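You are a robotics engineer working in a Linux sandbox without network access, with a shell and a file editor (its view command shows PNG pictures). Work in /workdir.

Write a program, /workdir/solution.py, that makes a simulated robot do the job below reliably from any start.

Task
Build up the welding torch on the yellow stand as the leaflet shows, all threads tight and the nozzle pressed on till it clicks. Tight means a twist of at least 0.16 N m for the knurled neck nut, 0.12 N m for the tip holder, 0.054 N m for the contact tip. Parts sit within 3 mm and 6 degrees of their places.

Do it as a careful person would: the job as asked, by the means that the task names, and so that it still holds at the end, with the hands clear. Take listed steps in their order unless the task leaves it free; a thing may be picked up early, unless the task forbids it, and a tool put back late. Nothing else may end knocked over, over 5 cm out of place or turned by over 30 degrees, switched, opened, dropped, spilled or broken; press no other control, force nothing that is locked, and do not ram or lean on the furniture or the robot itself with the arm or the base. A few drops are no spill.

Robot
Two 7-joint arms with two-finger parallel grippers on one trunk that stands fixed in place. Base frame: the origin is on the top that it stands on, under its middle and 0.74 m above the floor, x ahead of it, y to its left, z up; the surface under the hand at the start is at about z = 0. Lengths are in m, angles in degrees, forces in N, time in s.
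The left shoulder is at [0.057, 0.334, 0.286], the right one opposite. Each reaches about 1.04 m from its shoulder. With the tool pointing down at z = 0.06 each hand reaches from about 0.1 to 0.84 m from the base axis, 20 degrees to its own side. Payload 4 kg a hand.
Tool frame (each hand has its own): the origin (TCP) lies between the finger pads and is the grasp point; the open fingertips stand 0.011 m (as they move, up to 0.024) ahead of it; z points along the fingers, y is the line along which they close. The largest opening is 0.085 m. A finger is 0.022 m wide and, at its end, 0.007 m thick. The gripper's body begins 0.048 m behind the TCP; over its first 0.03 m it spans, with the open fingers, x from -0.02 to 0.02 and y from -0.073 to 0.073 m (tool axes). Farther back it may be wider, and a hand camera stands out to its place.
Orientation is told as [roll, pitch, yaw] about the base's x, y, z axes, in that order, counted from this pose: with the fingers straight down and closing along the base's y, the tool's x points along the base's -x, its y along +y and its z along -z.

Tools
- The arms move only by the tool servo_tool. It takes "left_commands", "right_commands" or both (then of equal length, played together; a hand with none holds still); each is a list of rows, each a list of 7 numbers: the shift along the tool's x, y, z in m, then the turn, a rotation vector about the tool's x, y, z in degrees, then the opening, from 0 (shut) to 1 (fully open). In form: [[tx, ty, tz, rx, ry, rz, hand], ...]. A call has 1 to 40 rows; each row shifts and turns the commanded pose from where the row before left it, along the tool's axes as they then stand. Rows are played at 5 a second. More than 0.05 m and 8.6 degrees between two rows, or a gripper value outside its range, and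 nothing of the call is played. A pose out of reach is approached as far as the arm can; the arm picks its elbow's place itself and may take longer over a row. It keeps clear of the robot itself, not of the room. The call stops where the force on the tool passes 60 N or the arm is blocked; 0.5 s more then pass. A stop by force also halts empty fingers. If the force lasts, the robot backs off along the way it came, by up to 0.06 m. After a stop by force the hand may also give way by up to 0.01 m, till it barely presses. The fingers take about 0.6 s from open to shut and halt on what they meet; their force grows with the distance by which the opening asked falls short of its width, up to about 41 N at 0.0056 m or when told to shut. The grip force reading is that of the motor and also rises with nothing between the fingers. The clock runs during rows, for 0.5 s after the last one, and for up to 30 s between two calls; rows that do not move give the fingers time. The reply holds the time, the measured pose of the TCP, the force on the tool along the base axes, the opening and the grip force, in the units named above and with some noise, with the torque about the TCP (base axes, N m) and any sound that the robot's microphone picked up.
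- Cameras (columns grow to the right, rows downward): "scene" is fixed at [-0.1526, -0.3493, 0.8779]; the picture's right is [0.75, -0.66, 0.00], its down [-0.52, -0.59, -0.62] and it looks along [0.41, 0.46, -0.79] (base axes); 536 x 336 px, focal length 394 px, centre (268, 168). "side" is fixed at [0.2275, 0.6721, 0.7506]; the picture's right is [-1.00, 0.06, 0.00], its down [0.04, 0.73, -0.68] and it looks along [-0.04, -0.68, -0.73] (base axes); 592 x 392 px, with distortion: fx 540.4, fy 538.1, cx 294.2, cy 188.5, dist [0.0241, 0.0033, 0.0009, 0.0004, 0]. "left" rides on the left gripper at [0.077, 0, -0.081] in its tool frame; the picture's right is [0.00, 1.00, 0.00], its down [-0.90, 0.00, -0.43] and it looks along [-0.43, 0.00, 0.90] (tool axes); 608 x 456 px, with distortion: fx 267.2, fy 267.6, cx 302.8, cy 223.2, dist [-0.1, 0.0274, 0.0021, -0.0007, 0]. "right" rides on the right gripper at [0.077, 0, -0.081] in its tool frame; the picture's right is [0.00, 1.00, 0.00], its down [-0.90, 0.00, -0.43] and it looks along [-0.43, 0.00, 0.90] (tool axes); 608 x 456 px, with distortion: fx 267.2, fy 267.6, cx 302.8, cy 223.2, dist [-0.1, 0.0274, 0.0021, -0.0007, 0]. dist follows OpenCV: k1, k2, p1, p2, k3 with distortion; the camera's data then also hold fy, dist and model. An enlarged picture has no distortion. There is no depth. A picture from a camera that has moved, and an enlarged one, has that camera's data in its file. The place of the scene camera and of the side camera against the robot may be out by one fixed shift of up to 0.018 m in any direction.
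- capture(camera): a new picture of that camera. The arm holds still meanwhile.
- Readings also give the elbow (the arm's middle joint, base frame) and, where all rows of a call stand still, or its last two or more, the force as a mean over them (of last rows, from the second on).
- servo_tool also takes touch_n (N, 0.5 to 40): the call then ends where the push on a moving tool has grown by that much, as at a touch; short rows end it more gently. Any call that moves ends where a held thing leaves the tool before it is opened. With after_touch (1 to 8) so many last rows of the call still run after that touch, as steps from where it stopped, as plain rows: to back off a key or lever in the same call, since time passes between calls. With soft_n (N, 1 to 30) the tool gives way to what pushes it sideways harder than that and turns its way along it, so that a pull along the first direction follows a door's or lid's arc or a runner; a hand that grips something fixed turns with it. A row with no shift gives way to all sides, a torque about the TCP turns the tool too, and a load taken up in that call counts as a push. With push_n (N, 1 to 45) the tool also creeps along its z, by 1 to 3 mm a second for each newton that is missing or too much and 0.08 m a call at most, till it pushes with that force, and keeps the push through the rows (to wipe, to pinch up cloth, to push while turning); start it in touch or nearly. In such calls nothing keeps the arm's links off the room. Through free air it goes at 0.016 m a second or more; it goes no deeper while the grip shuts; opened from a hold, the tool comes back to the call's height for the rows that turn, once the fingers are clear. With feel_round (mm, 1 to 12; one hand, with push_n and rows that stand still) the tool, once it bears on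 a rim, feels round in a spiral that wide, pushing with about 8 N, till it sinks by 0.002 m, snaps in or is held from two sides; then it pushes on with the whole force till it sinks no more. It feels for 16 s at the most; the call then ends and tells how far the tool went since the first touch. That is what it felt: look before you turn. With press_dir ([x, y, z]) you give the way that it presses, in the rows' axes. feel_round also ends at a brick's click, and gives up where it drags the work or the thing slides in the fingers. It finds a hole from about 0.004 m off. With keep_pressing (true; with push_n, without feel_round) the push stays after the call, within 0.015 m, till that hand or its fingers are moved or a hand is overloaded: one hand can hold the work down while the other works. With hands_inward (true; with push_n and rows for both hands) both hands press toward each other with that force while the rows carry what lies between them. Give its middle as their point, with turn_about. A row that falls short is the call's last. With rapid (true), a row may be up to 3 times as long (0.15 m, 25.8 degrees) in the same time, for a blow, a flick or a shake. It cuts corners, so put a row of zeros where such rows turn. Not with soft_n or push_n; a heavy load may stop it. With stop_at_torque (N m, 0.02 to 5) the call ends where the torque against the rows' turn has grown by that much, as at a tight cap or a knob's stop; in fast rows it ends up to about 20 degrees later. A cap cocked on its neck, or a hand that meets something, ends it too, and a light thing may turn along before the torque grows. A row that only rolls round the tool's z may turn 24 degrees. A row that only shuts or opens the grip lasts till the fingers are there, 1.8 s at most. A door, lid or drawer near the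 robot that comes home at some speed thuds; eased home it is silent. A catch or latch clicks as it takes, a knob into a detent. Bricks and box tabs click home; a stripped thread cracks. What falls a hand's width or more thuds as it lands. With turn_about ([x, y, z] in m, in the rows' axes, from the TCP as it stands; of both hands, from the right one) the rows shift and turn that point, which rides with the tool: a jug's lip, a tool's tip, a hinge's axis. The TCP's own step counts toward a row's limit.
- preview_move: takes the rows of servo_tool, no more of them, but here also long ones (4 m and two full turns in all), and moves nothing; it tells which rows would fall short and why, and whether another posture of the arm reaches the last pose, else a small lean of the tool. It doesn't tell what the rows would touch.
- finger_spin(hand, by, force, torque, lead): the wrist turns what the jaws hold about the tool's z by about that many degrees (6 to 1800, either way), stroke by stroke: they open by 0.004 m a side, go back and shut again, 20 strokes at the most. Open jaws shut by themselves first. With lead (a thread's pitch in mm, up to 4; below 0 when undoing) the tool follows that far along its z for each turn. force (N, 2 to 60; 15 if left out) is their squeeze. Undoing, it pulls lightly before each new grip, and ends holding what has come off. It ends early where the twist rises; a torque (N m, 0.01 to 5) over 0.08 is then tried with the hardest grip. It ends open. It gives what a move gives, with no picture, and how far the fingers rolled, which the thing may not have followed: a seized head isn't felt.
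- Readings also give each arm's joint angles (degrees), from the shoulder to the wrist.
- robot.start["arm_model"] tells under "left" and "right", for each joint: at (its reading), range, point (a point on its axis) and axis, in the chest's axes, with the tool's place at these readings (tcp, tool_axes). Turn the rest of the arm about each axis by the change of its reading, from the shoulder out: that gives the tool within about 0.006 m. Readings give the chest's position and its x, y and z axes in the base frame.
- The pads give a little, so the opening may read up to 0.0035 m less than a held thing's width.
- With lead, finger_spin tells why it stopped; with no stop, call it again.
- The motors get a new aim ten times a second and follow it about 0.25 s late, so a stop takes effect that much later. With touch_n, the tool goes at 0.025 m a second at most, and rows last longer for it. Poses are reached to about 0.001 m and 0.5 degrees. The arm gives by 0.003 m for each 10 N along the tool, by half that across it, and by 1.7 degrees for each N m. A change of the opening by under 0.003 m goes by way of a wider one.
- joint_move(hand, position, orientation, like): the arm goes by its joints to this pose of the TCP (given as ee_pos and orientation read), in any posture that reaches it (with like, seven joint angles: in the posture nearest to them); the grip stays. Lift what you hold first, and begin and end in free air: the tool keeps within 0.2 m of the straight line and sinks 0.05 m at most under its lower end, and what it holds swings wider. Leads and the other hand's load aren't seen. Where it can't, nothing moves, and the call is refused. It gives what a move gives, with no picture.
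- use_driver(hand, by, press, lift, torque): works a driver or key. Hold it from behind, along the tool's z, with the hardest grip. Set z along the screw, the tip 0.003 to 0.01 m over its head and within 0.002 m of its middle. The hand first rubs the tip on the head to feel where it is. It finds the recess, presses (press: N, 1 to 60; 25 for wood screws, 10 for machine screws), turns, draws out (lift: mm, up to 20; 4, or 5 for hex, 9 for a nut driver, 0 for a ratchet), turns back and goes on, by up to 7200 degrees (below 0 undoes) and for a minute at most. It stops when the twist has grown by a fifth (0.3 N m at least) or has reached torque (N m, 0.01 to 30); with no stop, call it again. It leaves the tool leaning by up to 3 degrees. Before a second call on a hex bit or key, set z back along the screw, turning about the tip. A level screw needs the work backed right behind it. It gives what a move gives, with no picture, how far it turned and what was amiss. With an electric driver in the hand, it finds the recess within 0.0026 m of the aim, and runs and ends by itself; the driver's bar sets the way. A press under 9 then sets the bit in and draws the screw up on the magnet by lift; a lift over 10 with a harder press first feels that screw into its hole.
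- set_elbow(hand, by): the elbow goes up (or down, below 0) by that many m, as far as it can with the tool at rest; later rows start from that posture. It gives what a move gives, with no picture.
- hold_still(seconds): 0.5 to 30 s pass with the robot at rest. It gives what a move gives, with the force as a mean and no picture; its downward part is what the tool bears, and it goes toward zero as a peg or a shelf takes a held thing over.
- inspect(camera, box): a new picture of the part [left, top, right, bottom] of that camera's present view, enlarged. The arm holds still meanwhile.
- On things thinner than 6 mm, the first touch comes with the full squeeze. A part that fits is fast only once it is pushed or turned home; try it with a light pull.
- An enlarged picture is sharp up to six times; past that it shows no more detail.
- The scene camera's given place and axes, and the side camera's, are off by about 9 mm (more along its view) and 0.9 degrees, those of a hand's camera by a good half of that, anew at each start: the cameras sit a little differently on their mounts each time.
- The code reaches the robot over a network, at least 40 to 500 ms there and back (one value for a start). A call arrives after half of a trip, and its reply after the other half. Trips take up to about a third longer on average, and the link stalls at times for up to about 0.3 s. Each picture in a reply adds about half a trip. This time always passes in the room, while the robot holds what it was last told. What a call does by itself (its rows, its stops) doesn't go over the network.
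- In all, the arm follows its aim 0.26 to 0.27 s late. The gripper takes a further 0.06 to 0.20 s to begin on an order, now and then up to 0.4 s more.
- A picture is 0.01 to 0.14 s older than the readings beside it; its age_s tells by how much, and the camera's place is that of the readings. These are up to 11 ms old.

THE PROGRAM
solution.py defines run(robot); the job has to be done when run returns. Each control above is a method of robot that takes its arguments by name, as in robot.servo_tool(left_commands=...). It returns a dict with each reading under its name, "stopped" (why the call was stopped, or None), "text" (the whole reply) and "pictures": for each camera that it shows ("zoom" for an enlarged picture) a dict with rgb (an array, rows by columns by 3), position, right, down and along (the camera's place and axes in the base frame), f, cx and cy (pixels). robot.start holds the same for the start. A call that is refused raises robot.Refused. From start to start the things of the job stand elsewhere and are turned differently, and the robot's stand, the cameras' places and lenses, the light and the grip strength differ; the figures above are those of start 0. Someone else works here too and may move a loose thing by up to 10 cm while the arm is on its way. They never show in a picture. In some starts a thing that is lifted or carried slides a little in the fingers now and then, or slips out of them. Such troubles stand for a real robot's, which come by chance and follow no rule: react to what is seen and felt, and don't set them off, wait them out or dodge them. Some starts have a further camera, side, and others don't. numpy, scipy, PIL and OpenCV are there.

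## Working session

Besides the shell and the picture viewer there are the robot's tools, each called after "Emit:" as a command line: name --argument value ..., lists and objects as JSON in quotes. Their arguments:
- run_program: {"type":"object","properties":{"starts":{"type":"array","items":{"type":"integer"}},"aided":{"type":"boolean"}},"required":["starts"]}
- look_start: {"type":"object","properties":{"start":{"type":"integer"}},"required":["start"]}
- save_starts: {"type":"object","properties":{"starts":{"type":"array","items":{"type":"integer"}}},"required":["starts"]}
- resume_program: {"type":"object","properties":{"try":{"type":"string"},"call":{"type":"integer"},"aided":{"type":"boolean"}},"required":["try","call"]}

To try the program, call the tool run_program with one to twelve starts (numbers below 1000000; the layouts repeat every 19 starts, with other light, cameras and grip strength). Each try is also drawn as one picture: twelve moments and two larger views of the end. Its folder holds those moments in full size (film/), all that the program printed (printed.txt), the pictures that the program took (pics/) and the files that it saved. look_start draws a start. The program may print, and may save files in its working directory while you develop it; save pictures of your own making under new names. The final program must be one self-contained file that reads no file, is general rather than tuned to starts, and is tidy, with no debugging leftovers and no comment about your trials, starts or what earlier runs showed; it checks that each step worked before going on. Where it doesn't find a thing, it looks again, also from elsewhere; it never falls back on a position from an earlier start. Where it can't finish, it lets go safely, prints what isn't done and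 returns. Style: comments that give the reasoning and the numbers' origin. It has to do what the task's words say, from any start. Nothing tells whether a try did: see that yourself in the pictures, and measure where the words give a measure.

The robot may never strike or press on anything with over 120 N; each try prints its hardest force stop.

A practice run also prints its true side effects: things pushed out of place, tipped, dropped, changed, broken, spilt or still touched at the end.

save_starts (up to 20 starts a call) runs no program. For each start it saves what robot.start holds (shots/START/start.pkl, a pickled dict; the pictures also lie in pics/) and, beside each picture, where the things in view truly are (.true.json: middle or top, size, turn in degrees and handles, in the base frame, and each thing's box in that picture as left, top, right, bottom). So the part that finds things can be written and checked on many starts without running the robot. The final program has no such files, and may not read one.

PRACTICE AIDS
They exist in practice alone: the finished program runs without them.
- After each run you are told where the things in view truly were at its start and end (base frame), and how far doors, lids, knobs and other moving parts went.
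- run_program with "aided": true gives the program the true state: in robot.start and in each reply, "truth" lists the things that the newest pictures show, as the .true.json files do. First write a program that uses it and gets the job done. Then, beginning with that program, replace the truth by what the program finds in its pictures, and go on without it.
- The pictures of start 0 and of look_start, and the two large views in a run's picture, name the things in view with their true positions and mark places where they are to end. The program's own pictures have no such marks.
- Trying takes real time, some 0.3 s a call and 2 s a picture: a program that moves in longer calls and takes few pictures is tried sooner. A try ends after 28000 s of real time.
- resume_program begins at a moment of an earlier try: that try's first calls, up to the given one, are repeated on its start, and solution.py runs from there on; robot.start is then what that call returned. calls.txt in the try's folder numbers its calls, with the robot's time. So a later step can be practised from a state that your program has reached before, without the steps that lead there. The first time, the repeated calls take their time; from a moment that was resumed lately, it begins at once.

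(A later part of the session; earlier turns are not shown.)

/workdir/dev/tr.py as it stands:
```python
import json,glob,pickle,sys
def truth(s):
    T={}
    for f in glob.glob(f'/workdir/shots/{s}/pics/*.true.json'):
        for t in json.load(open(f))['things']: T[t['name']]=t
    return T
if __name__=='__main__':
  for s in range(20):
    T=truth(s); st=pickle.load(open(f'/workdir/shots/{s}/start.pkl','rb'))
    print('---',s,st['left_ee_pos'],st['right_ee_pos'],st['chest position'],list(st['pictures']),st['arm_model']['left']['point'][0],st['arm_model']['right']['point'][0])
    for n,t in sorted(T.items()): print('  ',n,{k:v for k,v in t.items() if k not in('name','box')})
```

```bash
cd /workdir/dev; ls; wc -l src/*; cat mk.sh mkdev.sh; cat fake.py
```

```text
a.py
e.py
e1.py
e2.py
e3.py
e4.py
ed.py
f1.txt
f2.txt
f9.txt
fake.py
k0.py
lib0.py
m.png
m2.png
m_scene.png
m_side.png
meas.py
meas2.py
meas3.py
mk.sh
mkdev.sh
mkres.py
mont.py
o1.txt
o2.txt
old
only_survey.py
p1.py
prof
res.py
rp.py
s1.py
s2.py
s3.py
sc.py
sol.py
src
src_bak_1630
src_bak_1800
src_bak_1945
stand2.pkl
stand2b.pkl
stands.json
t1.py
t10.py
t11.py
t12.py
t13.py
t2.py
t3.py
t4.py
t5.py
t6.py
t7.py
t8.py
t9.py
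tr.py
u.py
v1.py
v10.py
v11.py
v12.py
v13.py
v14.py
v15.py
v16.py
v17.py
v18.py
v19.py
v2.py
v20.py
v21.py
v22.py
v23.py
v3.py
v4.py
v5.py
v6.py
v7.py
v8.py
v9.py
vers
w.py
wrap.py
x1.py
x2.py
zs.py
   30 src/00_head.py
  204 src/10_geom.py
  153 src/20_things.py
  290 src/30_view.py
   82 src/40_body.py
  130 src/50_arm.py
  223 src/60_bench.py
  280 src/70_plan.py
  601 src/80_job.py
 1993 total
#!/bin/bash
cat /workdir/dev/src/*.py > /workdir/dev/sol.py
#!/bin/bash
cd /workdir/dev; ./mk.sh; cat sol.py wrap.py $@ > ../solution.py; mkdir -p vers; cp ../solution.py vers/$(date +%d_%H%M%S).py
"""Kinematic stand-in for the robot with perfect vision: tests plans and logic."""
import sys,time
from u import *
import sol
from sol import *
from tr import truth
STANDS=json.load(open('/workdir/dev/stands.json'))
def rpy(R): return Rotation.from_matrix(R@FINGERS_DOWN).as_euler('xyz',degrees=True)
class Fake:
    class Refused(Exception): pass
    def __init__(s,k,edit=None):
        s.start=st=pickle.load(open(f'/workdir/shots/{k}/start.pkl','rb')); s.t=0; s.calls=0;s.pics=0
        T={**truth(k+19),**truth(k)}; p,y=STANDS[str(k)]
        s.parts={p.name:p for p in make_parts()}
        s.true={'stand':Pose(p).turned('z',y)}
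        for n,t in T.items():
            c=np.array(t['centre'])
            if t['tilt']>45: s.true[n]=Pose(c*(1,1,0)).turned('z',{9:122,10:60}[k])@tipped(s.parts[n].shape,90)[0]
            else: s.true[n]=Pose([*c[:2],t['foot_top_z'][0]]).turned('z',t['yaw'])
        if 'nylon block' not in s.true:
            N=s.true['torch neck']; s.true['nylon block']=min((N@Pose((d,0,-0.01)) for d in(-.03,.03)),key=lambda P:norm(P.p-p))
        if edit: edit(s)
        s.tool={n:Pose(st[n+'_ee_pos'],FINGERS_DOWN) for n in('left','right')}; s.w={'left':.085,'right':.085}; s.held={}; s.turn={}
    def reply(s,stopped=None,**k):
        r={'stopped':stopped,**k}; s.calls+=1
        for n,T in s.tool.items():
            q=inverse(SHOULDERS[n],T); assert q is not None,'out of reach'
            r|={n+'_wrist_force':[0,0,0],n+'_torque':[0,0,s.tq(n)],n+'_ee_pos':T.p,n+'_orientation':rpy(T.R),n+'_width':s.w[n],n+'_elbow':forward(SHOULDERS[n],q)[0]}
        return r
    def tq(s,n):
        if n not in s.held or not s.held[n][2]: return 0
        m=s.held[n][0]; return max(0,s.turn.get(m,0)-s.parts[m].thread)*0.02
    def hold_still(s,seconds): s.t+=seconds; return s.reply()
    def joint_move(s,hand,position,orientation,like):
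        s.tool[hand]=Pose(position,Rotation.from_euler('xyz',orientation,degrees=True).as_matrix()@FINGERS_DOWN); s.t+=3; return s.reply()
    def servo_tool(s,left_commands=None,right_commands=None,touch_n=None,stop_at_torque=None):
        n='left' if left_commands else 'right'; s.t+=0.8; S=s.true['stand'].p
        for row in left_commands or right_commands:
            row=np.array(row); assert norm(row[:3])<=0.05 and norm(row[3:6])<=8.6 and 0<=row[6]<=1
            s.t+=0.2; old=s.tool[n]; T=s.tool[n]=old@Pose(row[:3],rotation(np.radians(row[3:6]))); w=row[6]*.085
            if abs(w-s.w[n])>0.001 and not (w==0 and n in s.held): s.t+=0.6
            if w>0:
                s.w[n]=w; s.held.pop(n,None)
                if touch_n and touch_n>15 and T.p[2]<0.268: s.true['gas nozzle']=Pose(S+UP*0.175); return s.reply('touch',heard='snap')
            elif n not in s.held:
                s.w[n]=0
                d={m:Solid(p.shape,s.true[m]).distance(T([[x,0,z] for x in np.linspace(-.011,.011,12) for z in (0,0.01,0.018,0.022)])).min() for m,p in s.parts.items()}
                c=[m for m in d if d[m]<-0.001]
                if c: m=c[-1]; s.held[n]=(m,T.inv()@s.true[m],norm((s.true[m].p-S)[:2])<0.005); s.w[n]=((s.held[n][2] and s.parts[m].flats) or s.parts[m].band).width
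            else:
                m,L,on=s.held[n]; P=s.true[m]=T@L; p=s.parts[m]
                if on:
                    s.turn[m]=s.turn.get(m,0)-np.degrees(rotvec(T.R@old.R.T)[2])
                    if stop_at_torque and s.turn[m]>(p.rest-p.seat)/p.pitch*360: return s.reply('torque')
                elif touch_n and T.p[2]<old.p[2]:
                    under=(p.rest if norm((P.p-S)[:2])<0.0015 else p.rim)-P.p[2] if norm((P.p-S)[:2])<0.005 else -P(p.shape.corners)[:,2].min()
                    if under>0: s.tool[n]=T.moved(UP*under); s.true[m]=s.tool[n]@L; return s.reply('touch')
        return s.reply()
def setup(k,edit=None,verbose=True):
    F=Fake(k,edit)
    def see(self,thing):
        F.pics+=1; thing.pose=F.true[thing.name]; return True
    Bench.spot=lambda self,c,thing,*a: see(self,thing)
    Bench.find=lambda self,thing,v: see(self,thing)
    def close_ups(self,part,pose,d): n=len(self.watchers(part,pose)[:2]); F.pics+=n; F.looks+=str(n); return [1]*min(n,1)
    Bench.close_ups=close_ups
    sol.locate=lambda v,part,*a: Fit(F.true[part.name],[1],1,1,1)
    def overlook(self,c): self.outline=np.float32(F.true['stand']([[-.64,-.3,0],[.64,-.3,0],[.64,.55,0],[-.64,.55,0]])[:,:2])
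    Bench.overlook=overlook
    def look(self,c,*a): F.pics+=1; F.looks=getattr(F,'looks','')+c.name[0]; c.calibrated=c.name!='side'; return object()
    Bench.look=look
    sol.sweep=lambda v,t,poses,o:poses
    sol.fit=lambda v,t,p,*a,**k:Fit(p,[1],1,1,1); sol.reconcile=lambda s,p,pl:(p,0)
    return F
def lean(part,tool):
    g=part.pose.inv()@tool; return round(np.degrees(np.arctan2(g.R[2,0],-g.R[2,2])))
_pp,_ps=sol.plan_pick,sol.plan_strokes
def pp(rooms,part,place,*sh):
    t=time.time(); c=_pp(rooms,part,place,*sh); t=time.time()-t
    if len(rooms)>1 or not c: print(f'[{part.name.split()[-1]}',f'{c[0].name[0]} {lean(part,c[1])} z{c[1].p[2]*1e3:.0f}'+' narrow'*bool(c[2]<part.band.width+.009)+' P'*place.index(c[3]) if c else 'NONE',f'{t:.0f}s]',end=' '); return c
def ps(rooms,part,lift):
    t=time.time(); c=_ps(rooms,part,lift); t=time.time()-t
    print(f'<{c[0].name[0]} {lean(part,c[1])} arc {c[2]} {t:.0f}s>' if c else '<NONE>',end=' '); return c
sol.plan_pick,sol.plan_strokes=pp,ps
sol.print=lambda *a: None if a[0].endswith(('is on.','N m.')) else print('\n  ',*a,end=' ')
if __name__=='__main__':
    sol.ATTEMPTS=3
    for k in map(int,sys.argv[1:]):
        F=setup(k); t=time.time(); print('##',k,end=' '); sol.run(F); print(F.looks,f'sim {F.t:.0f} calls {F.calls} pics {F.pics} cpu {time.time()-t:.0f}',flush=True)
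```

```bash
cd /workdir/dev; cat src/00_head* src/10_geom* src/20_things*
```

```text
"""Builds up the welding torch on the yellow stand.

The leaflet's order is: neck, knurled nut, insulator, tip holder, gas diffuser, contact tip,
nozzle. Every thing is found by its colour and measured by laying the edges of its model on
enlarged pictures; the hand cameras are first calibrated on the stand. Arm, grip and path are
chosen with a model of the robot and of all that stands round it. Each part is measured again
in the fingers, set on by touch, screwed or pressed home, and checked in a picture.

Lengths are in m, and in mm where they describe a shape; angles are in degrees.
"""

import heapq
import itertools
import math
from dataclasses import dataclass
from functools import cache, cached_property
from typing import NamedTuple

import cv2
import numpy as np
from numpy.linalg import norm
from scipy.optimize import least_squares
from scipy.spatial import ConvexHull
from scipy.spatial.transform import Rotation


class Trouble(Exception):
    """Something did not go as it should; the message says what."""




# ---------------------------------------------------------------- geometry

MM = 0.001
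UP = np.array([0.0, 0.0, 1.0])
FINGERS_DOWN = np.diag([-1.0, 1.0, -1.0])   # tool axes at orientation [0, 0, 0]


def unit(v):
    return v / np.maximum(norm(v, axis=-1, keepdims=True), 1e-12)


def turn(axis, degrees):
    """Rotation matrix about "x", "y" or "z"."""
    return rotation([math.radians(degrees) * (axis == name) for name in "xyz"])


def rotation(rotvec):
    return cv2.Rodrigues(np.asarray(rotvec, float))[0]


def rotvec(matrix):
    return Rotation.from_matrix(matrix).as_rotvec()


def slope(v):
    """The angle between a direction and the z axis."""
    return math.degrees(math.atan2(math.hypot(v[0], v[1]), v[2]))


def heading(v):
    return math.degrees(math.atan2(v[1], v[0]))


def wrap(degrees, period=360):
    return (degrees + period / 2) % period - period / 2


class Pose:
    """A place p and axes R; called on points, it takes them to the outer frame."""

    def __init__(self, p=(0, 0, 0), R=np.eye(3)):
        self.p, self.R = np.array(p, float), np.array(R, float)

    def __call__(self, points):
        return np.asarray(points) @ self.R.T + self.p

    def __matmul__(self, other):
        return Pose(self(other.p), self.R @ other.R)

    @property
    def axis(self):
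        return self.R[:, 2]

    def inv(self):
        return Pose(-self.p @ self.R, self.R.T)

    def moved(self, shift):
        return Pose(self.p + shift, self.R)

    def turned(self, axis, degrees):
        """Turned about an axis of its own."""
        return Pose(self.p, self.R @ turn(axis, degrees))

    def upright(self, height):
        """Set straight, at that height."""
        return Pose((*self.p[:2], height)).turned("z", heading(self.R[:, 0]))

    def nudged(self, step):
        """Shifted by step[:3] (mm) and turned by step[3:] (degrees), in its own axes."""
        return self @ Pose(step[:3] * MM, rotation(np.radians(step[3:])))

    def toward(self, other, share):
        """That share of the straight way to the other pose."""
        way = self.inv() @ other
        return self @ Pose(way.p * share, rotation(rotvec(way.R) * share))


def ring(radius, z, sides=36):
    a = np.arange(sides) * 2 * np.pi / sides
    return np.c_[radius * np.sin(a), radius * np.cos(a), np.full(sides, z)]


def lathe(*profile, sides=36):
    """Corners of a turned body, from (radius, height) pairs."""
    return np.vstack([ring(r, z, sides) for r, z in profile])


def oblong(half_x, half_y, z):
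    return np.array([[half_x, half_y, z], [-half_x, half_y, z],
                     [-half_x, -half_y, z], [half_x, -half_y, z]], float)


def slab(half_x, half_y, bottom, top, bevel=0):
    return np.vstack([oblong(half_x, half_y, bottom), oblong(half_x, half_y, top - bevel),
                      oblong(half_x - bevel, half_y - bevel, top)])


def prism(half_x, *outline):
    """Corners of a body with this (y, z) outline, drawn out along x."""
    return np.array([(x, y, z) for y, z in outline for x in (-half_x, half_x)], float)


def lattice(span, step, first=(1, 0, 0), second=(0, 1, 0)):
    """Offsets that cover a disc in the plane of two directions."""
    n = int(span / step)
    a, b = np.mgrid[-n:n + 1, -n:n + 1].reshape(2, -1) * step
    near = np.hypot(a, b) <= span
    return np.outer(a[near], first) + np.outer(b[near], second)


class Shape:
    """A union of convex bodies (corners in mm), and the rims of holes in their flat ends.

    One description serves for outlines, for edge fitting and for clearances. Between the two
    heights of chrome it mirrors its surroundings, and shows no outline.
    """

    def __init__(self, bodies, rims=(), spacing=1.0, chrome=(0, 0)):
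        self.bodies = [np.asarray(b, float) * MM for b in bodies]
        self.corners = np.vstack(self.bodies)
        self.low, self.high = self.corners.min(axis=0), self.corners.max(axis=0)
        self.box = np.array(list(itertools.product(*zip(self.low, self.high))))
        self.middle = (self.low + self.high) / 2
        self.radius = norm(self.corners - self.middle, axis=1).max()
        self.planes, edges = [], []
        for body in self.bodies:
            hull = ConvexHull(body)
            self.planes.append(np.unique(hull.equations.round(7), axis=0))
            normals = hull.equations[:, :3]
            for face, neighbours in enumerate(hull.neighbors):
                for corner, other in enumerate(neighbours):
                    if other > face and normals[face] @ normals[other] < 0.9999:
                        a, b = body[np.delete(hull.simplices[face], corner)]
                        edges.append((a, b - a, normals[face], normals[other]))
        for rim in rims:
            rim = rim * MM
            face = UP if rim[0, 2] > 0 else -UP
            edges += [(a, b - a, face, face) for a, b in zip(rim, np.roll(rim, 1, axis=0))]
        # Points along the edges, each with its stretch of edge and the two faces' normals.
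        counts = [max(1, round(norm(edge[1]) / (spacing * MM))) for edge in edges]
        starts, spans, self.first, self.second = np.repeat(edges, counts, axis=0).swapaxes(0, 1)
        shares = np.concatenate([(np.arange(n) + 0.5) / n for n in counts])
        self.points = starts + spans * shares[:, None]
        self.stretches = spans / np.repeat(counts, counts)[:, None]
        bend = np.sum(self.first * self.second, axis=1)
        self.sharp = (bend < np.cos(np.radians(31))) | (bend > 0.9999)   # creases and rims
        self.matt = (self.points[:, 2] <= chrome[0] * MM) | (self.points[:, 2] >= chrome[1] * MM)
        # A thinned set of them is enough to feel for clearance.
        cells = np.unique(np.round(self.points / (4 * MM)), axis=0, return_index=True)[1]
        self.probes = np.vstack([self.corners, self.points[cells]])

    def hides(self, points, eye):
        """Which of the points the shape hides from the eye (all in its own frame)."""
        hidden = np.zeros(len(points), bool)
        rays = eye - points
        for planes in self.planes:
            # 0.05 mm of slack keeps a body from hiding its own surface.
            height = points @ planes[:, :3].T + planes[:, 3] + 0.05 * MM
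            rate = rays @ planes[:, :3].T + 1e-15
            cut = -height / rate
            enter = np.where(rate < 0, cut, 0).max(axis=1)
            leave = np.where(rate > 0, cut, 1).min(axis=1)
            hidden |= np.maximum(enter, 0) < np.minimum(leave, 1)
        return hidden

    def edges(self, eye):
        """Points and stretches of the outline and the creases that show from the eye."""
        rays = eye - self.points
        first = np.sum(rays * self.first, axis=1) > 0
        second = np.sum(rays * self.second, axis=1) > 0
        chosen = np.flatnonzero(((first != second) | (self.sharp & first)) & self.matt)
        chosen = chosen[~self.hides(self.points[chosen], eye)]
        return self.points[chosen], self.stretches[chosen]

    def distance(self, points):
        """Distance of points from the shape; never too large, and negative inside."""
        return np.min([(points @ p[:, :3].T + p[:, 3]).max(axis=-1) for p in self.planes], axis=0)


class Solid:
    """A shape at a place."""

    def __init__(self, shape, pose=Pose()):
        self.shape, self.pose, self.back = shape, pose, pose.inv()
        box = pose(shape.box)
        self.low, self.high = box.min(axis=0), box.max(axis=0)

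    def distance(self, points):
        return self.shape.distance(self.back(points))

    def gap(self, other, enough):
        """The gap between two solids, where it is less than enough."""
        if max((self.low - other.high).max(), (other.low - self.high).max()) > enough:
            return enough
        for a, b in ((self, other), (other, self)):
            points = (b.back @ a.pose)(a.shape.probes)
            near = np.all((points > b.shape.low - enough) & (points < b.shape.high + enough), axis=1)
            if near.any():
                enough = min(enough, b.shape.distance(points[near]).min())
        return enough


# ---------------------------------------------------------------- the things on the bench
# Their sizes were measured by fitting these models to enlarged pictures.

def colour(brightness=(0, 9), greenness=(-9, 9), warmth=(-9, 9)):
    """Bounds on log brightness, log(green^2 / (red blue)) and log(red / blue)."""
    return np.array([brightness, greenness, warmth], float).T


GREEN = colour((3.6, 5.4), (0.14, 0.42), (-0.3, 0.4))
YELLOW = colour((3.9, 9), (0.55, 9), (0.9, 9))
BRASS = colour((3.3, 9), (0.38, 9), (0.55, 9))
COPPER = colour((3.2, 9), (-0.35, 0.45), (0.6, 9))
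RED = colour((3.2, 9), (-9, -0.4), (0.45, 9))
WHITE = colour((4.9, 9), (-0.12, 0.13), (-0.2, 0.45))
PALE = colour((4.5, 9), (-0.12, 0.13), (-0.2, 0.45))   # white, even in the shade
BLACK = colour((0, 4.3), (-0.2, 0.13), (-0.3, 0.3))


def standing(period=1, step=1):
    """Upright poses, at the turns that look different."""
    return [Pose().turned("z", yaw) for yaw in range(0, period, step)]


def tipped(shape, tilt, period=360):
    """Poses that rest on the ground at this tilt, with the middle over the origin."""
    R = turn("y", tilt)
    rest = Pose([-(R @ shape.middle)[0], 0, -(shape.corners @ R[2]).min()], R)
    return [yaw @ rest for yaw in standing(period, 10 if shape.radius < 0.03 else 5)]


@dataclass(eq=False)
class Thing:
    name: str
    shape: Shape
    colour: np.ndarray
    rests: list                 # the poses in which it is most likely to stand
    grain: float                # the step of the search for it
    pose: Pose = None           # where it is, if that is known
    plug: "Thing" = None        # the only piece of it that is not round; it fits at two turns

    @property
    def solid(self):
        return Solid(self.shape, self.pose)

    @property
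    def middle(self):
        return self.pose(self.shape.middle)


class Band(NamedTuple):
    """A stretch of a part's length that the pads may hold, and its thickness there."""

    low: float
    high: float
    width: float


@dataclass(eq=False, kw_only=True)
class Part(Thing):
    """A part of the torch. Its heights on the torch are those of its foot over the bench."""

    tilts: tuple                # the other tilts at which it can come to rest
    band: Band                  # a round stretch, by which it is carried
    rim: float                  # the height at which it meets the first narrow fit
    rest: float                 # the height at which it stays on by itself
    seat: float                 # the height at which it is home
    slack: float                # how far short of its rest it may be let go
    pitch: float = 0.0          # of its thread
    torque: float = 0.0         # what the task calls tight
    flats: Band = None          # a hexagon by which it is turned, with flats across its x axis
    snaps: bool = False
    wound: float = 0.0          # how far it has been turned since it was set on
    grain: float = 1.2 * MM

    @property
    def waist(self):
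        return UP * (self.band.low + self.band.high) / 2

    @property
    def thread(self):
        """The turn that takes it from where it rests to its seat."""
        return (self.rest - self.seat) / self.pitch * 360

    @cached_property
    def falls(self):
        return [tipped(self.shape, tilt, 360 if tilt < 180 else 60 if self.flats else 1)
                for tilt in self.tilts]


WALL_SHAPE = Shape([slab(1500, 100, 0, 1500) + (0, 100, 0)], spacing=1000)


def make_stand():
    """Plate, block, black body, threaded socket, side pipe and bolts."""
    def level(body, x, z):
        return body[:, [0, 2, 1]] + (x, 0, z)

    bodies = [slab(60, 45, 0, 9.6), slab(30, 26, 9.6, 45.3),
              lathe((19, 45.3), (19, 77.5), (15.5, 80.6)),
              lathe((11.7, 80.6), (11.7, 96.2), (11.3, 97)),
              level(lathe((8.6, 26), (8.6, 51.5)), 0, 27)]
    bodies += [lathe((5.8, 9.6), (5.8, 13.5), sides=6) + at for at in oblong(48, 33, 0)]
    bodies += [level(lathe((4.6, -26), (4.6, -29.5), sides=6), x, 17) for x in (-21, 21)]
    return Thing("stand", Shape(bodies, [oblong(6.6, 4.6, 97)], 2), YELLOW, standing(360, 6), 4 * MM)


def make_block():
    """The nylon block in which the neck waits."""
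    return Thing("nylon block", Shape([slab(60, 30, 0, 24)], spacing=2), WHITE,
                 standing(180, 6), 4 * MM)


def make_leaflet():
    """A sloping board on a flat foot; its y axis points away from the reader."""
    bodies = [prism(210, (-92, 0), (-92, 2.5), (59, 265), (62, 263)),
              prism(210, (-92, 0), (-92, 2.5), (96, 2.5), (96, 0))]
    return Thing("leaflet", Shape(bodies, spacing=8), WHITE, standing(360, 5), 10 * MM)


def make_parts():
    """The parts, in the leaflet's order."""
    foot = [slab(6.2, 4.2, -14, 0, bevel=0.3) * (1, 1, -1), lathe((11, 14), (11, 18))]
    plug = Thing("plug", Shape(foot + [lathe((8.5, 18), (8.5, 40))], spacing=0.5, chrome=(17.9, 41)),
                 BRASS, standing(180, 15), MM)
    neck = Shape(foot + [lathe((8.5, 18), (8.5, 89)), lathe((5.5, 89), (5.5, 102)),
                         lathe((3.9, 102), (3.9, 109), (3, 110))], chrome=(18.1, 88.9))
    nut = Shape([lathe((18.7, 0), (18.7, 14)), lathe((16.6, 14), (16.6, 18.3), (15.8, 19))],
                [ring(9.7, 19), ring(12.3, 0)])
    insulator = Shape([lathe((13.5, 0), (13.5, 2.5)), lathe((10.5, 2.5), (10.5, 13.2), (9.8, 14))],
                      [ring(6.5, 14), ring(6.5, 0)])
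    holder = Shape([lathe((9.2, 0), (9.2, 11.7), sides=6), lathe((6, 11.7), (6, 27.3), (5.3, 28))],
                   [ring(3.4, 28), ring(4.4, 0)])
    diffuser = Shape([lathe((9.5, 0), (9.5, 13.3), (8.9, 14))], [ring(6.9, 14), ring(6.9, 0)])
    tip = Shape([lathe((2.4, 0), (2.9, 0.5), (2.9, 6)), lathe((5, 6), (5, 25), (3.25, 31.4), (2.6, 32))],
                [ring(0.7, 32, sides=12)])
    nozzle = Shape([lathe((13.3, 0), (13.3, 45), (10.2, 67))], [ring(8.1, 67), ring(10.8, 0)])
    return [
        Part("torch neck", neck, BRASS, standing(), tilts=(92,), band=Band(0.022, 0.087, 0.017),
             rim=0.097, rest=0.083, seat=0.083, slack=0.007, plug=plug, grain=2 * MM),
        Part("knurled neck nut", nut, BLACK, standing(), tilts=(90, 180), band=Band(0.002, 0.014, 0.037),
             rim=0.158, rest=0.0925, seat=0.088, slack=0.0025, pitch=0.0015, torque=0.16),
        Part("insulator", insulator, RED, standing(), tilts=(106, 180), band=Band(0.004, 0.013, 0.021),
             rim=0.193, rest=0.172, seat=0.172, slack=0.007),
        Part("tip holder", holder, BRASS, standing(60, 15), tilts=(97, 180), band=Band(0.014, 0.027, 0.012),
             rim=0.193, rest=0.191, seat=0.186, slack=0.001, pitch=0.00125, torque=0.12,
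             flats=Band(0.002, 0.012, 0.017)),
        Part("gas diffuser", diffuser, PALE, standing(), tilts=(90,), band=Band(0.002, 0.013, 0.019),
             rim=0.214, rest=0.198, seat=0.198, slack=0.007),
        Part("contact tip", tip, COPPER, standing(), tilts=(90,), band=Band(0.008, 0.025, 0.010),
             rim=0.214, rest=0.212, seat=0.208, slack=0.001, pitch=0.001, torque=0.054),
        Part("gas nozzle", nozzle, COPPER, standing(), tilts=(90, 180), band=Band(0.004, 0.045, 0.026),
             rim=0.212, rest=0.186, seat=0.175, slack=0.004, snaps=True, grain=2 * MM),
    ]
```

```bash
cd /workdir/dev; cat src/30_view* src/40_body*
```

```text
# ---------------------------------------------------------------- pictures

CLEAR_EDGE = 0.05   # relative change a pixel; the bench's mottling and the grain stay near 0.01
DIRECTIONS = 8      # edge directions that the coarse search tells apart


class Camera:
    """A camera; mount is its true pose in the axes that the robot tells for it."""

    def __init__(self, robot, name):
        self.robot, self.name, self.mount, self.calibrated = robot, name, Pose(), False
        self.first = View(robot.start["pictures"][name], self)

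    def told(self):
        """Its present pose, as the robot tells it."""
        picture = self.robot.start["pictures"][self.name]
        axes = np.column_stack([picture["right"], picture["down"], picture["along"]])
        return Pose(picture["position"], Rotation.from_matrix(axes).as_matrix())

    def window(self, point, span):
        """The box that shows span to all sides of the point, or None if that is out of view."""
        pose, size = self.told() @ self.mount, self.first.size
        centre = self.first.pixels(point, pose)
        if not self.first.inside(centre, 8):
            return None
        # An enlargement is sharp up to six times.
        share = 2 * span * self.first.focal[1] / size[1] / max((point - pose.p) @ pose.axis - span / 2, MM)
        half = size / 2 * np.clip(share, 1 / 6, 1)
        centre = np.clip(centre, half, size - half)
        return [round(v) for v in (*(centre - half), *(centre + half))]

    def outlook(self, solid, screens):
        """The share of the solid's edges, beyond a quarter, that it would see, over the distance."""
        eye, middle = self.told().p, solid.pose(solid.shape.middle)
        if not self.window(middle, 0):
            return 0
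        share = unscreened(solid.pose(solid.shape.edges(solid.back(eye))[0]), eye, screens).mean()
        return (share - 0.25) / norm(eye - middle)

    def capture(self):
        return View(self.robot.capture(camera=self.name)["pictures"][self.name], self)

    def zoom(self, box):
        return View(self.robot.inspect(camera=self.name, box=box)["pictures"]["zoom"], self)


class View:
    """A picture, its camera, and the solids (screens) that may hide things in it."""

    def __init__(self, picture, camera):
        self.rgb, self.camera, self.screens = picture["rgb"], camera, []
        self.size, self.told = np.array(self.rgb.shape[1::-1]), camera.told()
        self.focal = np.array([picture["f"], picture.get("fy", picture["f"])], float)
        self.centre = np.array([picture["cx"], picture["cy"]]) - 0.5   # from corners to indices
        self.dist = np.array(picture.get("dist", np.zeros(5)), float)
        smooth = cv2.GaussianBlur(np.float32(self.rgb), (0, 0), 0.8)
        red, green, blue = cv2.split(np.log(smooth + 8))   # 8 keeps the grain in the dark small
        self.colours = cv2.merge([(red + green) / 2, 2 * green - red - blue, red - blue])
        # For edges a change of hue counts three times, since shade and gleam have little of it.
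        grey = smooth.mean(axis=2)
        self.vivid = 3 * smooth - 2 * grey[..., None]
        self.level = np.sqrt(3) * (cv2.blur(grey, (15, 15)) + 20)

    @property
    def pose(self):
        return self.told @ self.camera.mount

    def pixels(self, points, pose=None):
        """Where points of the base frame show; those out of the lens's field land far off."""
        local = (pose or self.pose).inv()(points)
        xy = local[..., :2] / np.maximum(local[..., 2:], 1e-3)
        if self.dist.any():
            k1, k2, p1, p2, k3 = self.dist
            x, y = np.moveaxis(np.clip(xy, -2, 2), -1, 0)
            r2 = np.minimum(x * x + y * y, 3)
            skew = np.stack([2 * p1 * x * y + p2 * (r2 + 2 * x * x),
                             2 * p2 * x * y + p1 * (r2 + 2 * y * y)], axis=-1)
            xy = xy * (1 + k1 * r2 + k2 * r2 ** 2 + k3 * r2 ** 3)[..., None] + skew
        return xy * self.focal + self.centre

    def on_level(self, pixels, z):
        """Where the rays of these pixels meet the level z."""
        xy = (np.reshape(pixels, (-1, 1, 2)) - self.centre) / self.focal
        xy = cv2.undistortPoints(xy, np.eye(3), self.dist)[:, 0]
        rays = np.c_[xy, np.ones(len(xy))] @ self.pose.R.T
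        return self.pose.p + rays * (z - self.pose.p[2]) / np.minimum(rays[:, 2:], -1e-3)

    def inside(self, pixels, border):
        return np.all((pixels >= border) & (pixels < self.size - 1 - border), axis=-1)

    def shows(self, points):
        """Which of the points are in the picture and behind no screen."""
        return self.inside(self.pixels(points), 4) & unscreened(points, self.pose.p, self.screens)

    def scale(self, point):
        """Pixels to the metre at this point."""
        return self.focal[0] / max((point - self.pose.p) @ self.pose.axis, 0.01)

    def coloured(self, bounds):
        return cv2.inRange(self.colours, *bounds) > 0

    def outline(self, solids):
        """The mask of the pixels that the solids cover."""
        mask = np.zeros(self.rgb.shape[:2], np.uint8)
        for solid in solids:
            for body in solid.shape.bodies:
                corners = solid.pose(body)
                corners = corners[(corners - self.pose.p) @ self.pose.axis > 0.01]
                if len(corners):
                    corners = np.int32(np.clip(self.pixels(corners), -5000, 5000) * 8)
                    cv2.fillConvexPoly(mask, cv2.convexHull(corners), 1, shift=3)
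        return mask > 0

    def patches(self, mask, shape):
        """The places of the patches in the mask that could be the shape, with their misfit in size."""
        count, _, stats, centres = cv2.connectedComponentsWithStats(np.uint8(mask))
        if count < 2:
            return []
        spots = self.on_level(centres[1:], shape.middle[2])
        areas = stats[1:, cv2.CC_STAT_AREA] / np.array([self.scale(s) for s in spots]) ** 2
        # Seen whole, a thing covers about the square of its radius; much of it may be hidden.
        excess = np.log(areas / shape.radius ** 2)
        return [(abs(more - 0.5), spot) for more, spot in zip(excess, spots) if -3.5 < more < 1.8]

    def edge_maps(self, shrink, bounds):
        """For each direction, how clearly such an edge runs near each pixel of a smaller copy.

        Edges that border on the given colour count three times as much as others.
        """
        vivid, level, tint = (cv2.resize(image, None, fx=shrink, fy=shrink, interpolation=cv2.INTER_AREA)
                              for image in (self.vivid, self.level, np.float32(self.coloured(bounds))))
        weight = np.clip(cv2.dilate(3 * tint, np.ones((3, 3))), 1 / 3, 1)
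        dx, dy = (cv2.Sobel(vivid, -1, *order) / (8 * level[..., None]) for order in ((1, 0), (0, 1)))
        whole = np.sum(dx * dx + dy * dy, axis=2) + 1e-9
        maps = []
        for a in np.arange(DIRECTIONS) * np.pi / DIRECTIONS:
            across = np.sum((dx * np.cos(a) + dy * np.sin(a)) ** 2, axis=2)
            clear = np.tanh(np.sqrt(across) / CLEAR_EDGE) ** 2 * (across / whole) ** 3
            maps.append(np.float32(clear * weight))
        return maps


def unscreened(points, eye, screens):
    shown = np.ones(len(points), bool)
    for screen in screens:
        shown &= ~screen.shape.hides(screen.back(points), screen.back(eye))
    return shown


def sample(image, pixels):
    u, v = np.moveaxis(np.float32(pixels), -1, 0)
    return cv2.remap(image, u, v, cv2.INTER_LINEAR, borderMode=cv2.BORDER_REPLICATE)


class Edges:
    """The edges that a shape should show in a view, and the search for them in the picture."""

    def __init__(self, view, shape, pose, screened=True):
        points, stretches = shape.edges(pose.inv()(view.pose.p))
        keep = view.shows(pose(points)) if screened else np.ones(len(points), bool)
        # A point counts by the length of its stretch as the camera sees it.
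        lengths = norm(np.cross(stretches, unit(pose.inv()(view.pose.p) - points)), axis=1)
        self.weights, self.share = lengths[keep] / lengths.mean(), lengths[keep].sum() / lengths.sum()
        self.view, self.points, self.at = view, points[keep], view.pixels(pose(points[keep]))
        along = unit(view.pixels(pose(self.points + stretches[keep] / 10)) - self.at)
        self.normals = along[:, ::-1] * [1, -1]

    def match(self, reach):
        """Finds for each point the likeliest true edge within reach (pixels), and its merit."""
        offsets = np.arange(-reach - 0.5, reach + 0.75, 0.5)
        step = self.normals[:, None]
        at = self.at[:, None] + offsets[:, None] * step
        change = sample(self.view.vivid, at + step) - sample(self.view.vivid, at - step)
        strength = norm(change, axis=-1) / (2 * sample(self.view.level, at))
        before, here, after = strength[:, :-2], strength[:, 1:-1], strength[:, 2:]
        offsets = offsets[1:-1]
        merit = np.tanh(2 * here / CLEAR_EDGE) ** 2 * ((here >= before) & (here > after))
        best = np.arange(len(at)), (merit * np.exp(-(offsets / reach) ** 2)).argmax(axis=1)
        bulge = np.maximum(2 * here[best] - before[best] - after[best], 1e-6)
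        peak = offsets[best[1]] + np.clip(0.25 * (after[best] - before[best]) / bulge, -0.25, 0.25)
        self.found, self.merit = self.at + peak[:, None] * self.normals, merit[best]
        self.reach = reach

    def misses(self, pose):
        """How far (pixels) each point lies from its true edge, with the shape so placed."""
        return np.sum((self.view.pixels(pose(self.points)) - self.found) * self.normals, axis=1)


def sweep(views, thing, poses, offsets):
    """Tries each pose at each offset; gives the poses at their best offsets, best first."""
    centre, scores = offsets.mean(axis=0), np.zeros((len(poses), len(offsets)))
    for view in views:
        shrink = min(1, 1 / (thing.grain * view.scale(poses[0](thing.shape.middle) + centre)))
        maps = view.edge_maps(shrink, thing.colour)
        for pose, score in zip(poses, scores):
            edges = Edges(view, thing.shape, pose.moved(centre), screened=False)
            some = np.searchsorted(edges.weights.cumsum(), np.arange(0.5, 80) / 80 * len(edges.weights))
            ways = np.round(np.arctan2(*edges.normals[some].T[::-1]) / np.pi * DIRECTIONS) % DIRECTIONS
            at = view.pixels(pose(edges.points[some])[:, None] + offsets)
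            inside, at = view.inside(at, 0), (at + 0.5) * shrink - 0.5
            score += sum((sample(maps[int(way)], at[ways == way]) * inside[ways == way]).sum(axis=0)
                         for way in np.unique(ways)) / len(ways)
    return [poses[k].moved(offsets[scores[k].argmax()]) for k in np.argsort(-scores.max(axis=1))]


# How far a fit may be expected to shift (mm) and turn a thing along and about x, y and z.
ON_THE_GROUND = (10, 10, 0, 0, 0, 20)
SEEMINGLY = (10, 10, 10, 1, 1, 20)      # takes up the error of a camera not yet calibrated
MOUNT_PLAY = (4, 4, 4, 0.6, 0.6, 0.6)   # as the robot's description gives it


@dataclass
class Fit:
    pose: Pose
    seen: list              # the edges, as they were found in each view
    support: float = 0.0    # the share of the edges in view that the pictures bear out
    share: float = 0.0      # the share of the edges that are in view
    tint: float = 0.0       # the share of its area in view that has the right colour

    @property
    def form(self):
        return self.support * min(1, self.share / 0.3)

    @property
    def merit(self):
        return self.form * min(1, self.tint / 0.12) + 0.08 * self.tint


def fit(views, thing, pose, play=ON_THE_GROUND, axes=np.eye(3)):
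    """Lays the thing's edges on those of the pictures, searching ever more narrowly.

    The thing moves about its middle, along the given axes.
    """
    frame = Pose(pose(thing.shape.middle), axes)
    inner, state, ways = frame.inv() @ pose, np.zeros(6), np.eye(6)

    def placed(state):
        return frame.nudged(state * play) @ inner

    def misses(state):
        # Gleam falsifies a thing's size, so a calibrated camera has no say in its distance.
        moved = placed(state)
        shift = moved(thing.shape.middle) - pose(thing.shape.middle)
        rays = [unit(frame.p - edges.view.pose.p) * edges.view.camera.calibrated for edges in seen]
        return np.concatenate([edges.misses(moved.moved(-ray * (ray @ shift))) / edges.reach
                               for edges, ray in zip(seen, rays)])

    for width in np.geomspace(2 * thing.grain, 0.25 * MM, 6):
        seen = [edges for view in views if len((edges := Edges(view, thing.shape, pose)).points)]
        if not seen:
            return Fit(pose, seen)
        for edges in seen:
            edges.match(max(1.5, width * edges.view.scale(frame.p)))
        merit, miss = np.concatenate([edges.merit * edges.weights for edges in seen]), misses(state)
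        slopes = np.column_stack([(misses(state + 1e-4 * d) - miss) / 1e-4 for d in ways])
        for _ in range(4):
            # Least squares in which a point counts the less, the farther it lies off.
            weighted = slopes.T * (4 * merit / (1 + (3 * miss) ** 2))
            step = np.linalg.solve(weighted @ slopes + ways, weighted @ miss + state)
            state, miss = state - step, miss - slopes @ step
        pose = placed(state)
    support = merit @ np.exp(-miss ** 2) / sum(edges.weights.sum() for edges in seen)
    area = seen[0].view.outline([Solid(thing.shape, pose)])
    tint = seen[0].view.coloured(thing.colour)[area].sum() / max(area.sum(), 1)
    return Fit(pose, seen, support, max(edges.share for edges in seen), tint)


def reconcile(seen, pose, play):
    """Moves a thing, and the cameras on their mounts, till the edges seen of it all agree.

    Gives the thing's pose and the median distance by which the edges still miss.
    """
    cameras = list(dict.fromkeys(edges.view.camera for edges in seen))
    plays = np.array([play] + [MOUNT_PLAY] * len(cameras))

    def placed(state):
        steps = state.reshape(-1, 6) * plays
        for camera, step in zip(cameras, steps[1:]):
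            camera.mount, camera.calibrated = Pose().nudged(step), True
        return pose.nudged(steps[0])

    def misses(state):
        at = placed(state)
        return np.concatenate([e.misses(at) * e.merit / e.view.scale(at.p) for e in seen])

    # An edge is found to about 0.2 mm.
    state = least_squares(lambda state: np.r_[misses(state) / (0.2 * MM), state],
                          np.zeros(plays.size), loss="soft_l1").x
    return placed(state), np.median(np.abs(misses(state)))

# ---------------------------------------------------------------- the robot's body
# Links are those of robot.start["arm_model"]; outlines were measured in pictures of the robot.

UPPER_ARM, FOREARM, HAND = 0.4208, 0.3143, 0.3096
SHOULDERS = {"left": np.array([0.06, 0.33, 0.2858]), "right": np.array([0.06, -0.33, 0.2858])}
SIGHT = Pose((0.077, 0, -0.081)).turned("y", -25.5).turned("z", 90)   # a hand camera, on its tool

# A posture has the elbow straight up, which leaves six angles: azimuth, shoulder, elbow,
# forearm roll, wrist and hand roll. These bounds keep clear of the joints' ends and of the
# stretched elbow and wrist, where the robot would swing its elbow aside.
LOWEST = np.array([-140, -45, 22, -140, 14, -155])
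HIGHEST = np.array([140, 110, 140, 140, 111, 155])

UPPER_ARM_SHAPE = Shape([lathe((62, -50), (62, 470), sides=12)], spacing=25)
FOREARM_SHAPE = Shape([lathe((58, -45), (50, 355), sides=12)], spacing=25)
WRIST_SHAPE = Shape([lathe((39, -105), (39, -240), sides=12), lathe((39, -240), (52, -345), sides=12),
                     slab(12, 18, -126, -84) + (-44, 0, 0),      # cable box
                     slab(24, 46, -174, -143) + (56, 0, 0)],     # the arm's own sensor head
                    spacing=10)
PALM = prism(14, (-18, -49), (18, -49), (44, -87), (38, -105), (-38, -105), (-44, -87))
CAMERA_SHAPE = Shape([np.vstack([slab(19, 22, -112, -73) + (81, 0, 0), slab(2, 15, -135, -110) + (38, 0, 0)])],
                     spacing=10)
ARM_BASE_SHAPE = Shape([lathe((56, 0), (56, 240), sides=12), lathe((66, 225), (66, 340), sides=12)], spacing=15)
POLE = Solid(Shape([lathe((52, 0), (52, 40), (40, 85), sides=12), slab(92, 30, 80, 112) + (-22, 0, 0),
                    np.vstack([ring(24, 110, 12), ring(30, 1100, 12) + (-260, 0, 0)])], spacing=15))
ARM_BASES = {name: Solid(ARM_BASE_SHAPE, Pose(at * (1, 1, 0))) for name, at in SHOULDERS.items()}
TRUNK = [POLE, *ARM_BASES.values()]


def fingertips(opening):
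    """How far the fingertips stand ahead of the TCP; they swing on links of 57 mm."""
    return np.sqrt(0.0571 ** 2 - (opening / 2 - 0.0049) ** 2) - 0.0325


@cache
def gripper(opening_mm):
    """The shapes of the fingers and of their links with the palm, in the tool frame."""
    y, z = opening_mm / 2, fingertips(opening_mm * MM) / MM
    fingers = [prism(11, (y, z), (y + 7, z), (y + 7, z - 38), (y, z - 38)),
               prism(7.5, (y + 7, z - 6), (y + 13.5, z - 7), (y + 13.5, z - 38), (y + 7, z - 38))]
    links = [prism(14, (y + 2, z - 38), (y + 15, z - 38), (y + 32, z - 47), (73, -80), (70, -92), (8, -90)),
             prism(20, (y + 2, z - 60), (y + 15, z - 60), (21, -87), (8, -87))]
    fingers, links = ([body * (1, side, 1) for body in bodies for side in (1, -1)]
                      for bodies in (fingers, links))
    return Shape(fingers, spacing=3), Shape(links + [PALM], spacing=6)


def forward(shoulder, posture):
    """The elbow's place and the tool's pose in a posture."""
    upper = Pose(shoulder).turned("z", posture[0]).turned("y", posture[1])
    fore = Pose(upper(UP * UPPER_ARM), upper.R).turned("y", posture[2])
    hand = Pose(fore(UP * FOREARM), fore.R).turned("z", posture[3]).turned("y", posture[4])
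    return fore.p, Pose(hand(UP * HAND), hand.R).turned("z", posture[5] + 180)


def inverse(shoulder, tool):
    """The posture that puts the tool there (bounds aside), or None if it is too far."""
    wrist = tool(-UP * HAND) - shoulder
    bend = (wrist @ wrist - UPPER_ARM ** 2 - FOREARM ** 2) / (2 * UPPER_ARM * FOREARM)
    if abs(bend) >= 1:
        return None
    elbow = np.arccos(bend)
    raised = np.arctan2(FOREARM * np.sin(elbow), UPPER_ARM + FOREARM * bend)
    arm = [heading(wrist), slope(wrist) - np.degrees(raised), np.degrees(elbow)]
    R = (turn("z", arm[0]) @ turn("y", arm[1] + arm[2])).T @ tool.R
    return np.array(arm + [heading(R[:, 2]), slope(R[:, 2]), heading(R[2] * (1, -1, 0))])


def link(shape, start, end):
    return Solid(shape, Pose(start).turned("z", heading(end - start)).turned("y", slope(end - start)))


def hand_shapes(opening):
    return [*gripper(round(opening / MM)), WRIST_SHAPE, CAMERA_SHAPE]


def limbs(shoulder, elbow, tool, opening):
    """The solids of an arm: fingers, links, wrist, camera, forearm and upper arm."""
    return [Solid(shape, tool) for shape in hand_shapes(opening)] + [
        link(FOREARM_SHAPE, elbow, tool(-UP * HAND)), link(UPPER_ARM_SHAPE, shoulder, elbow)]
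```

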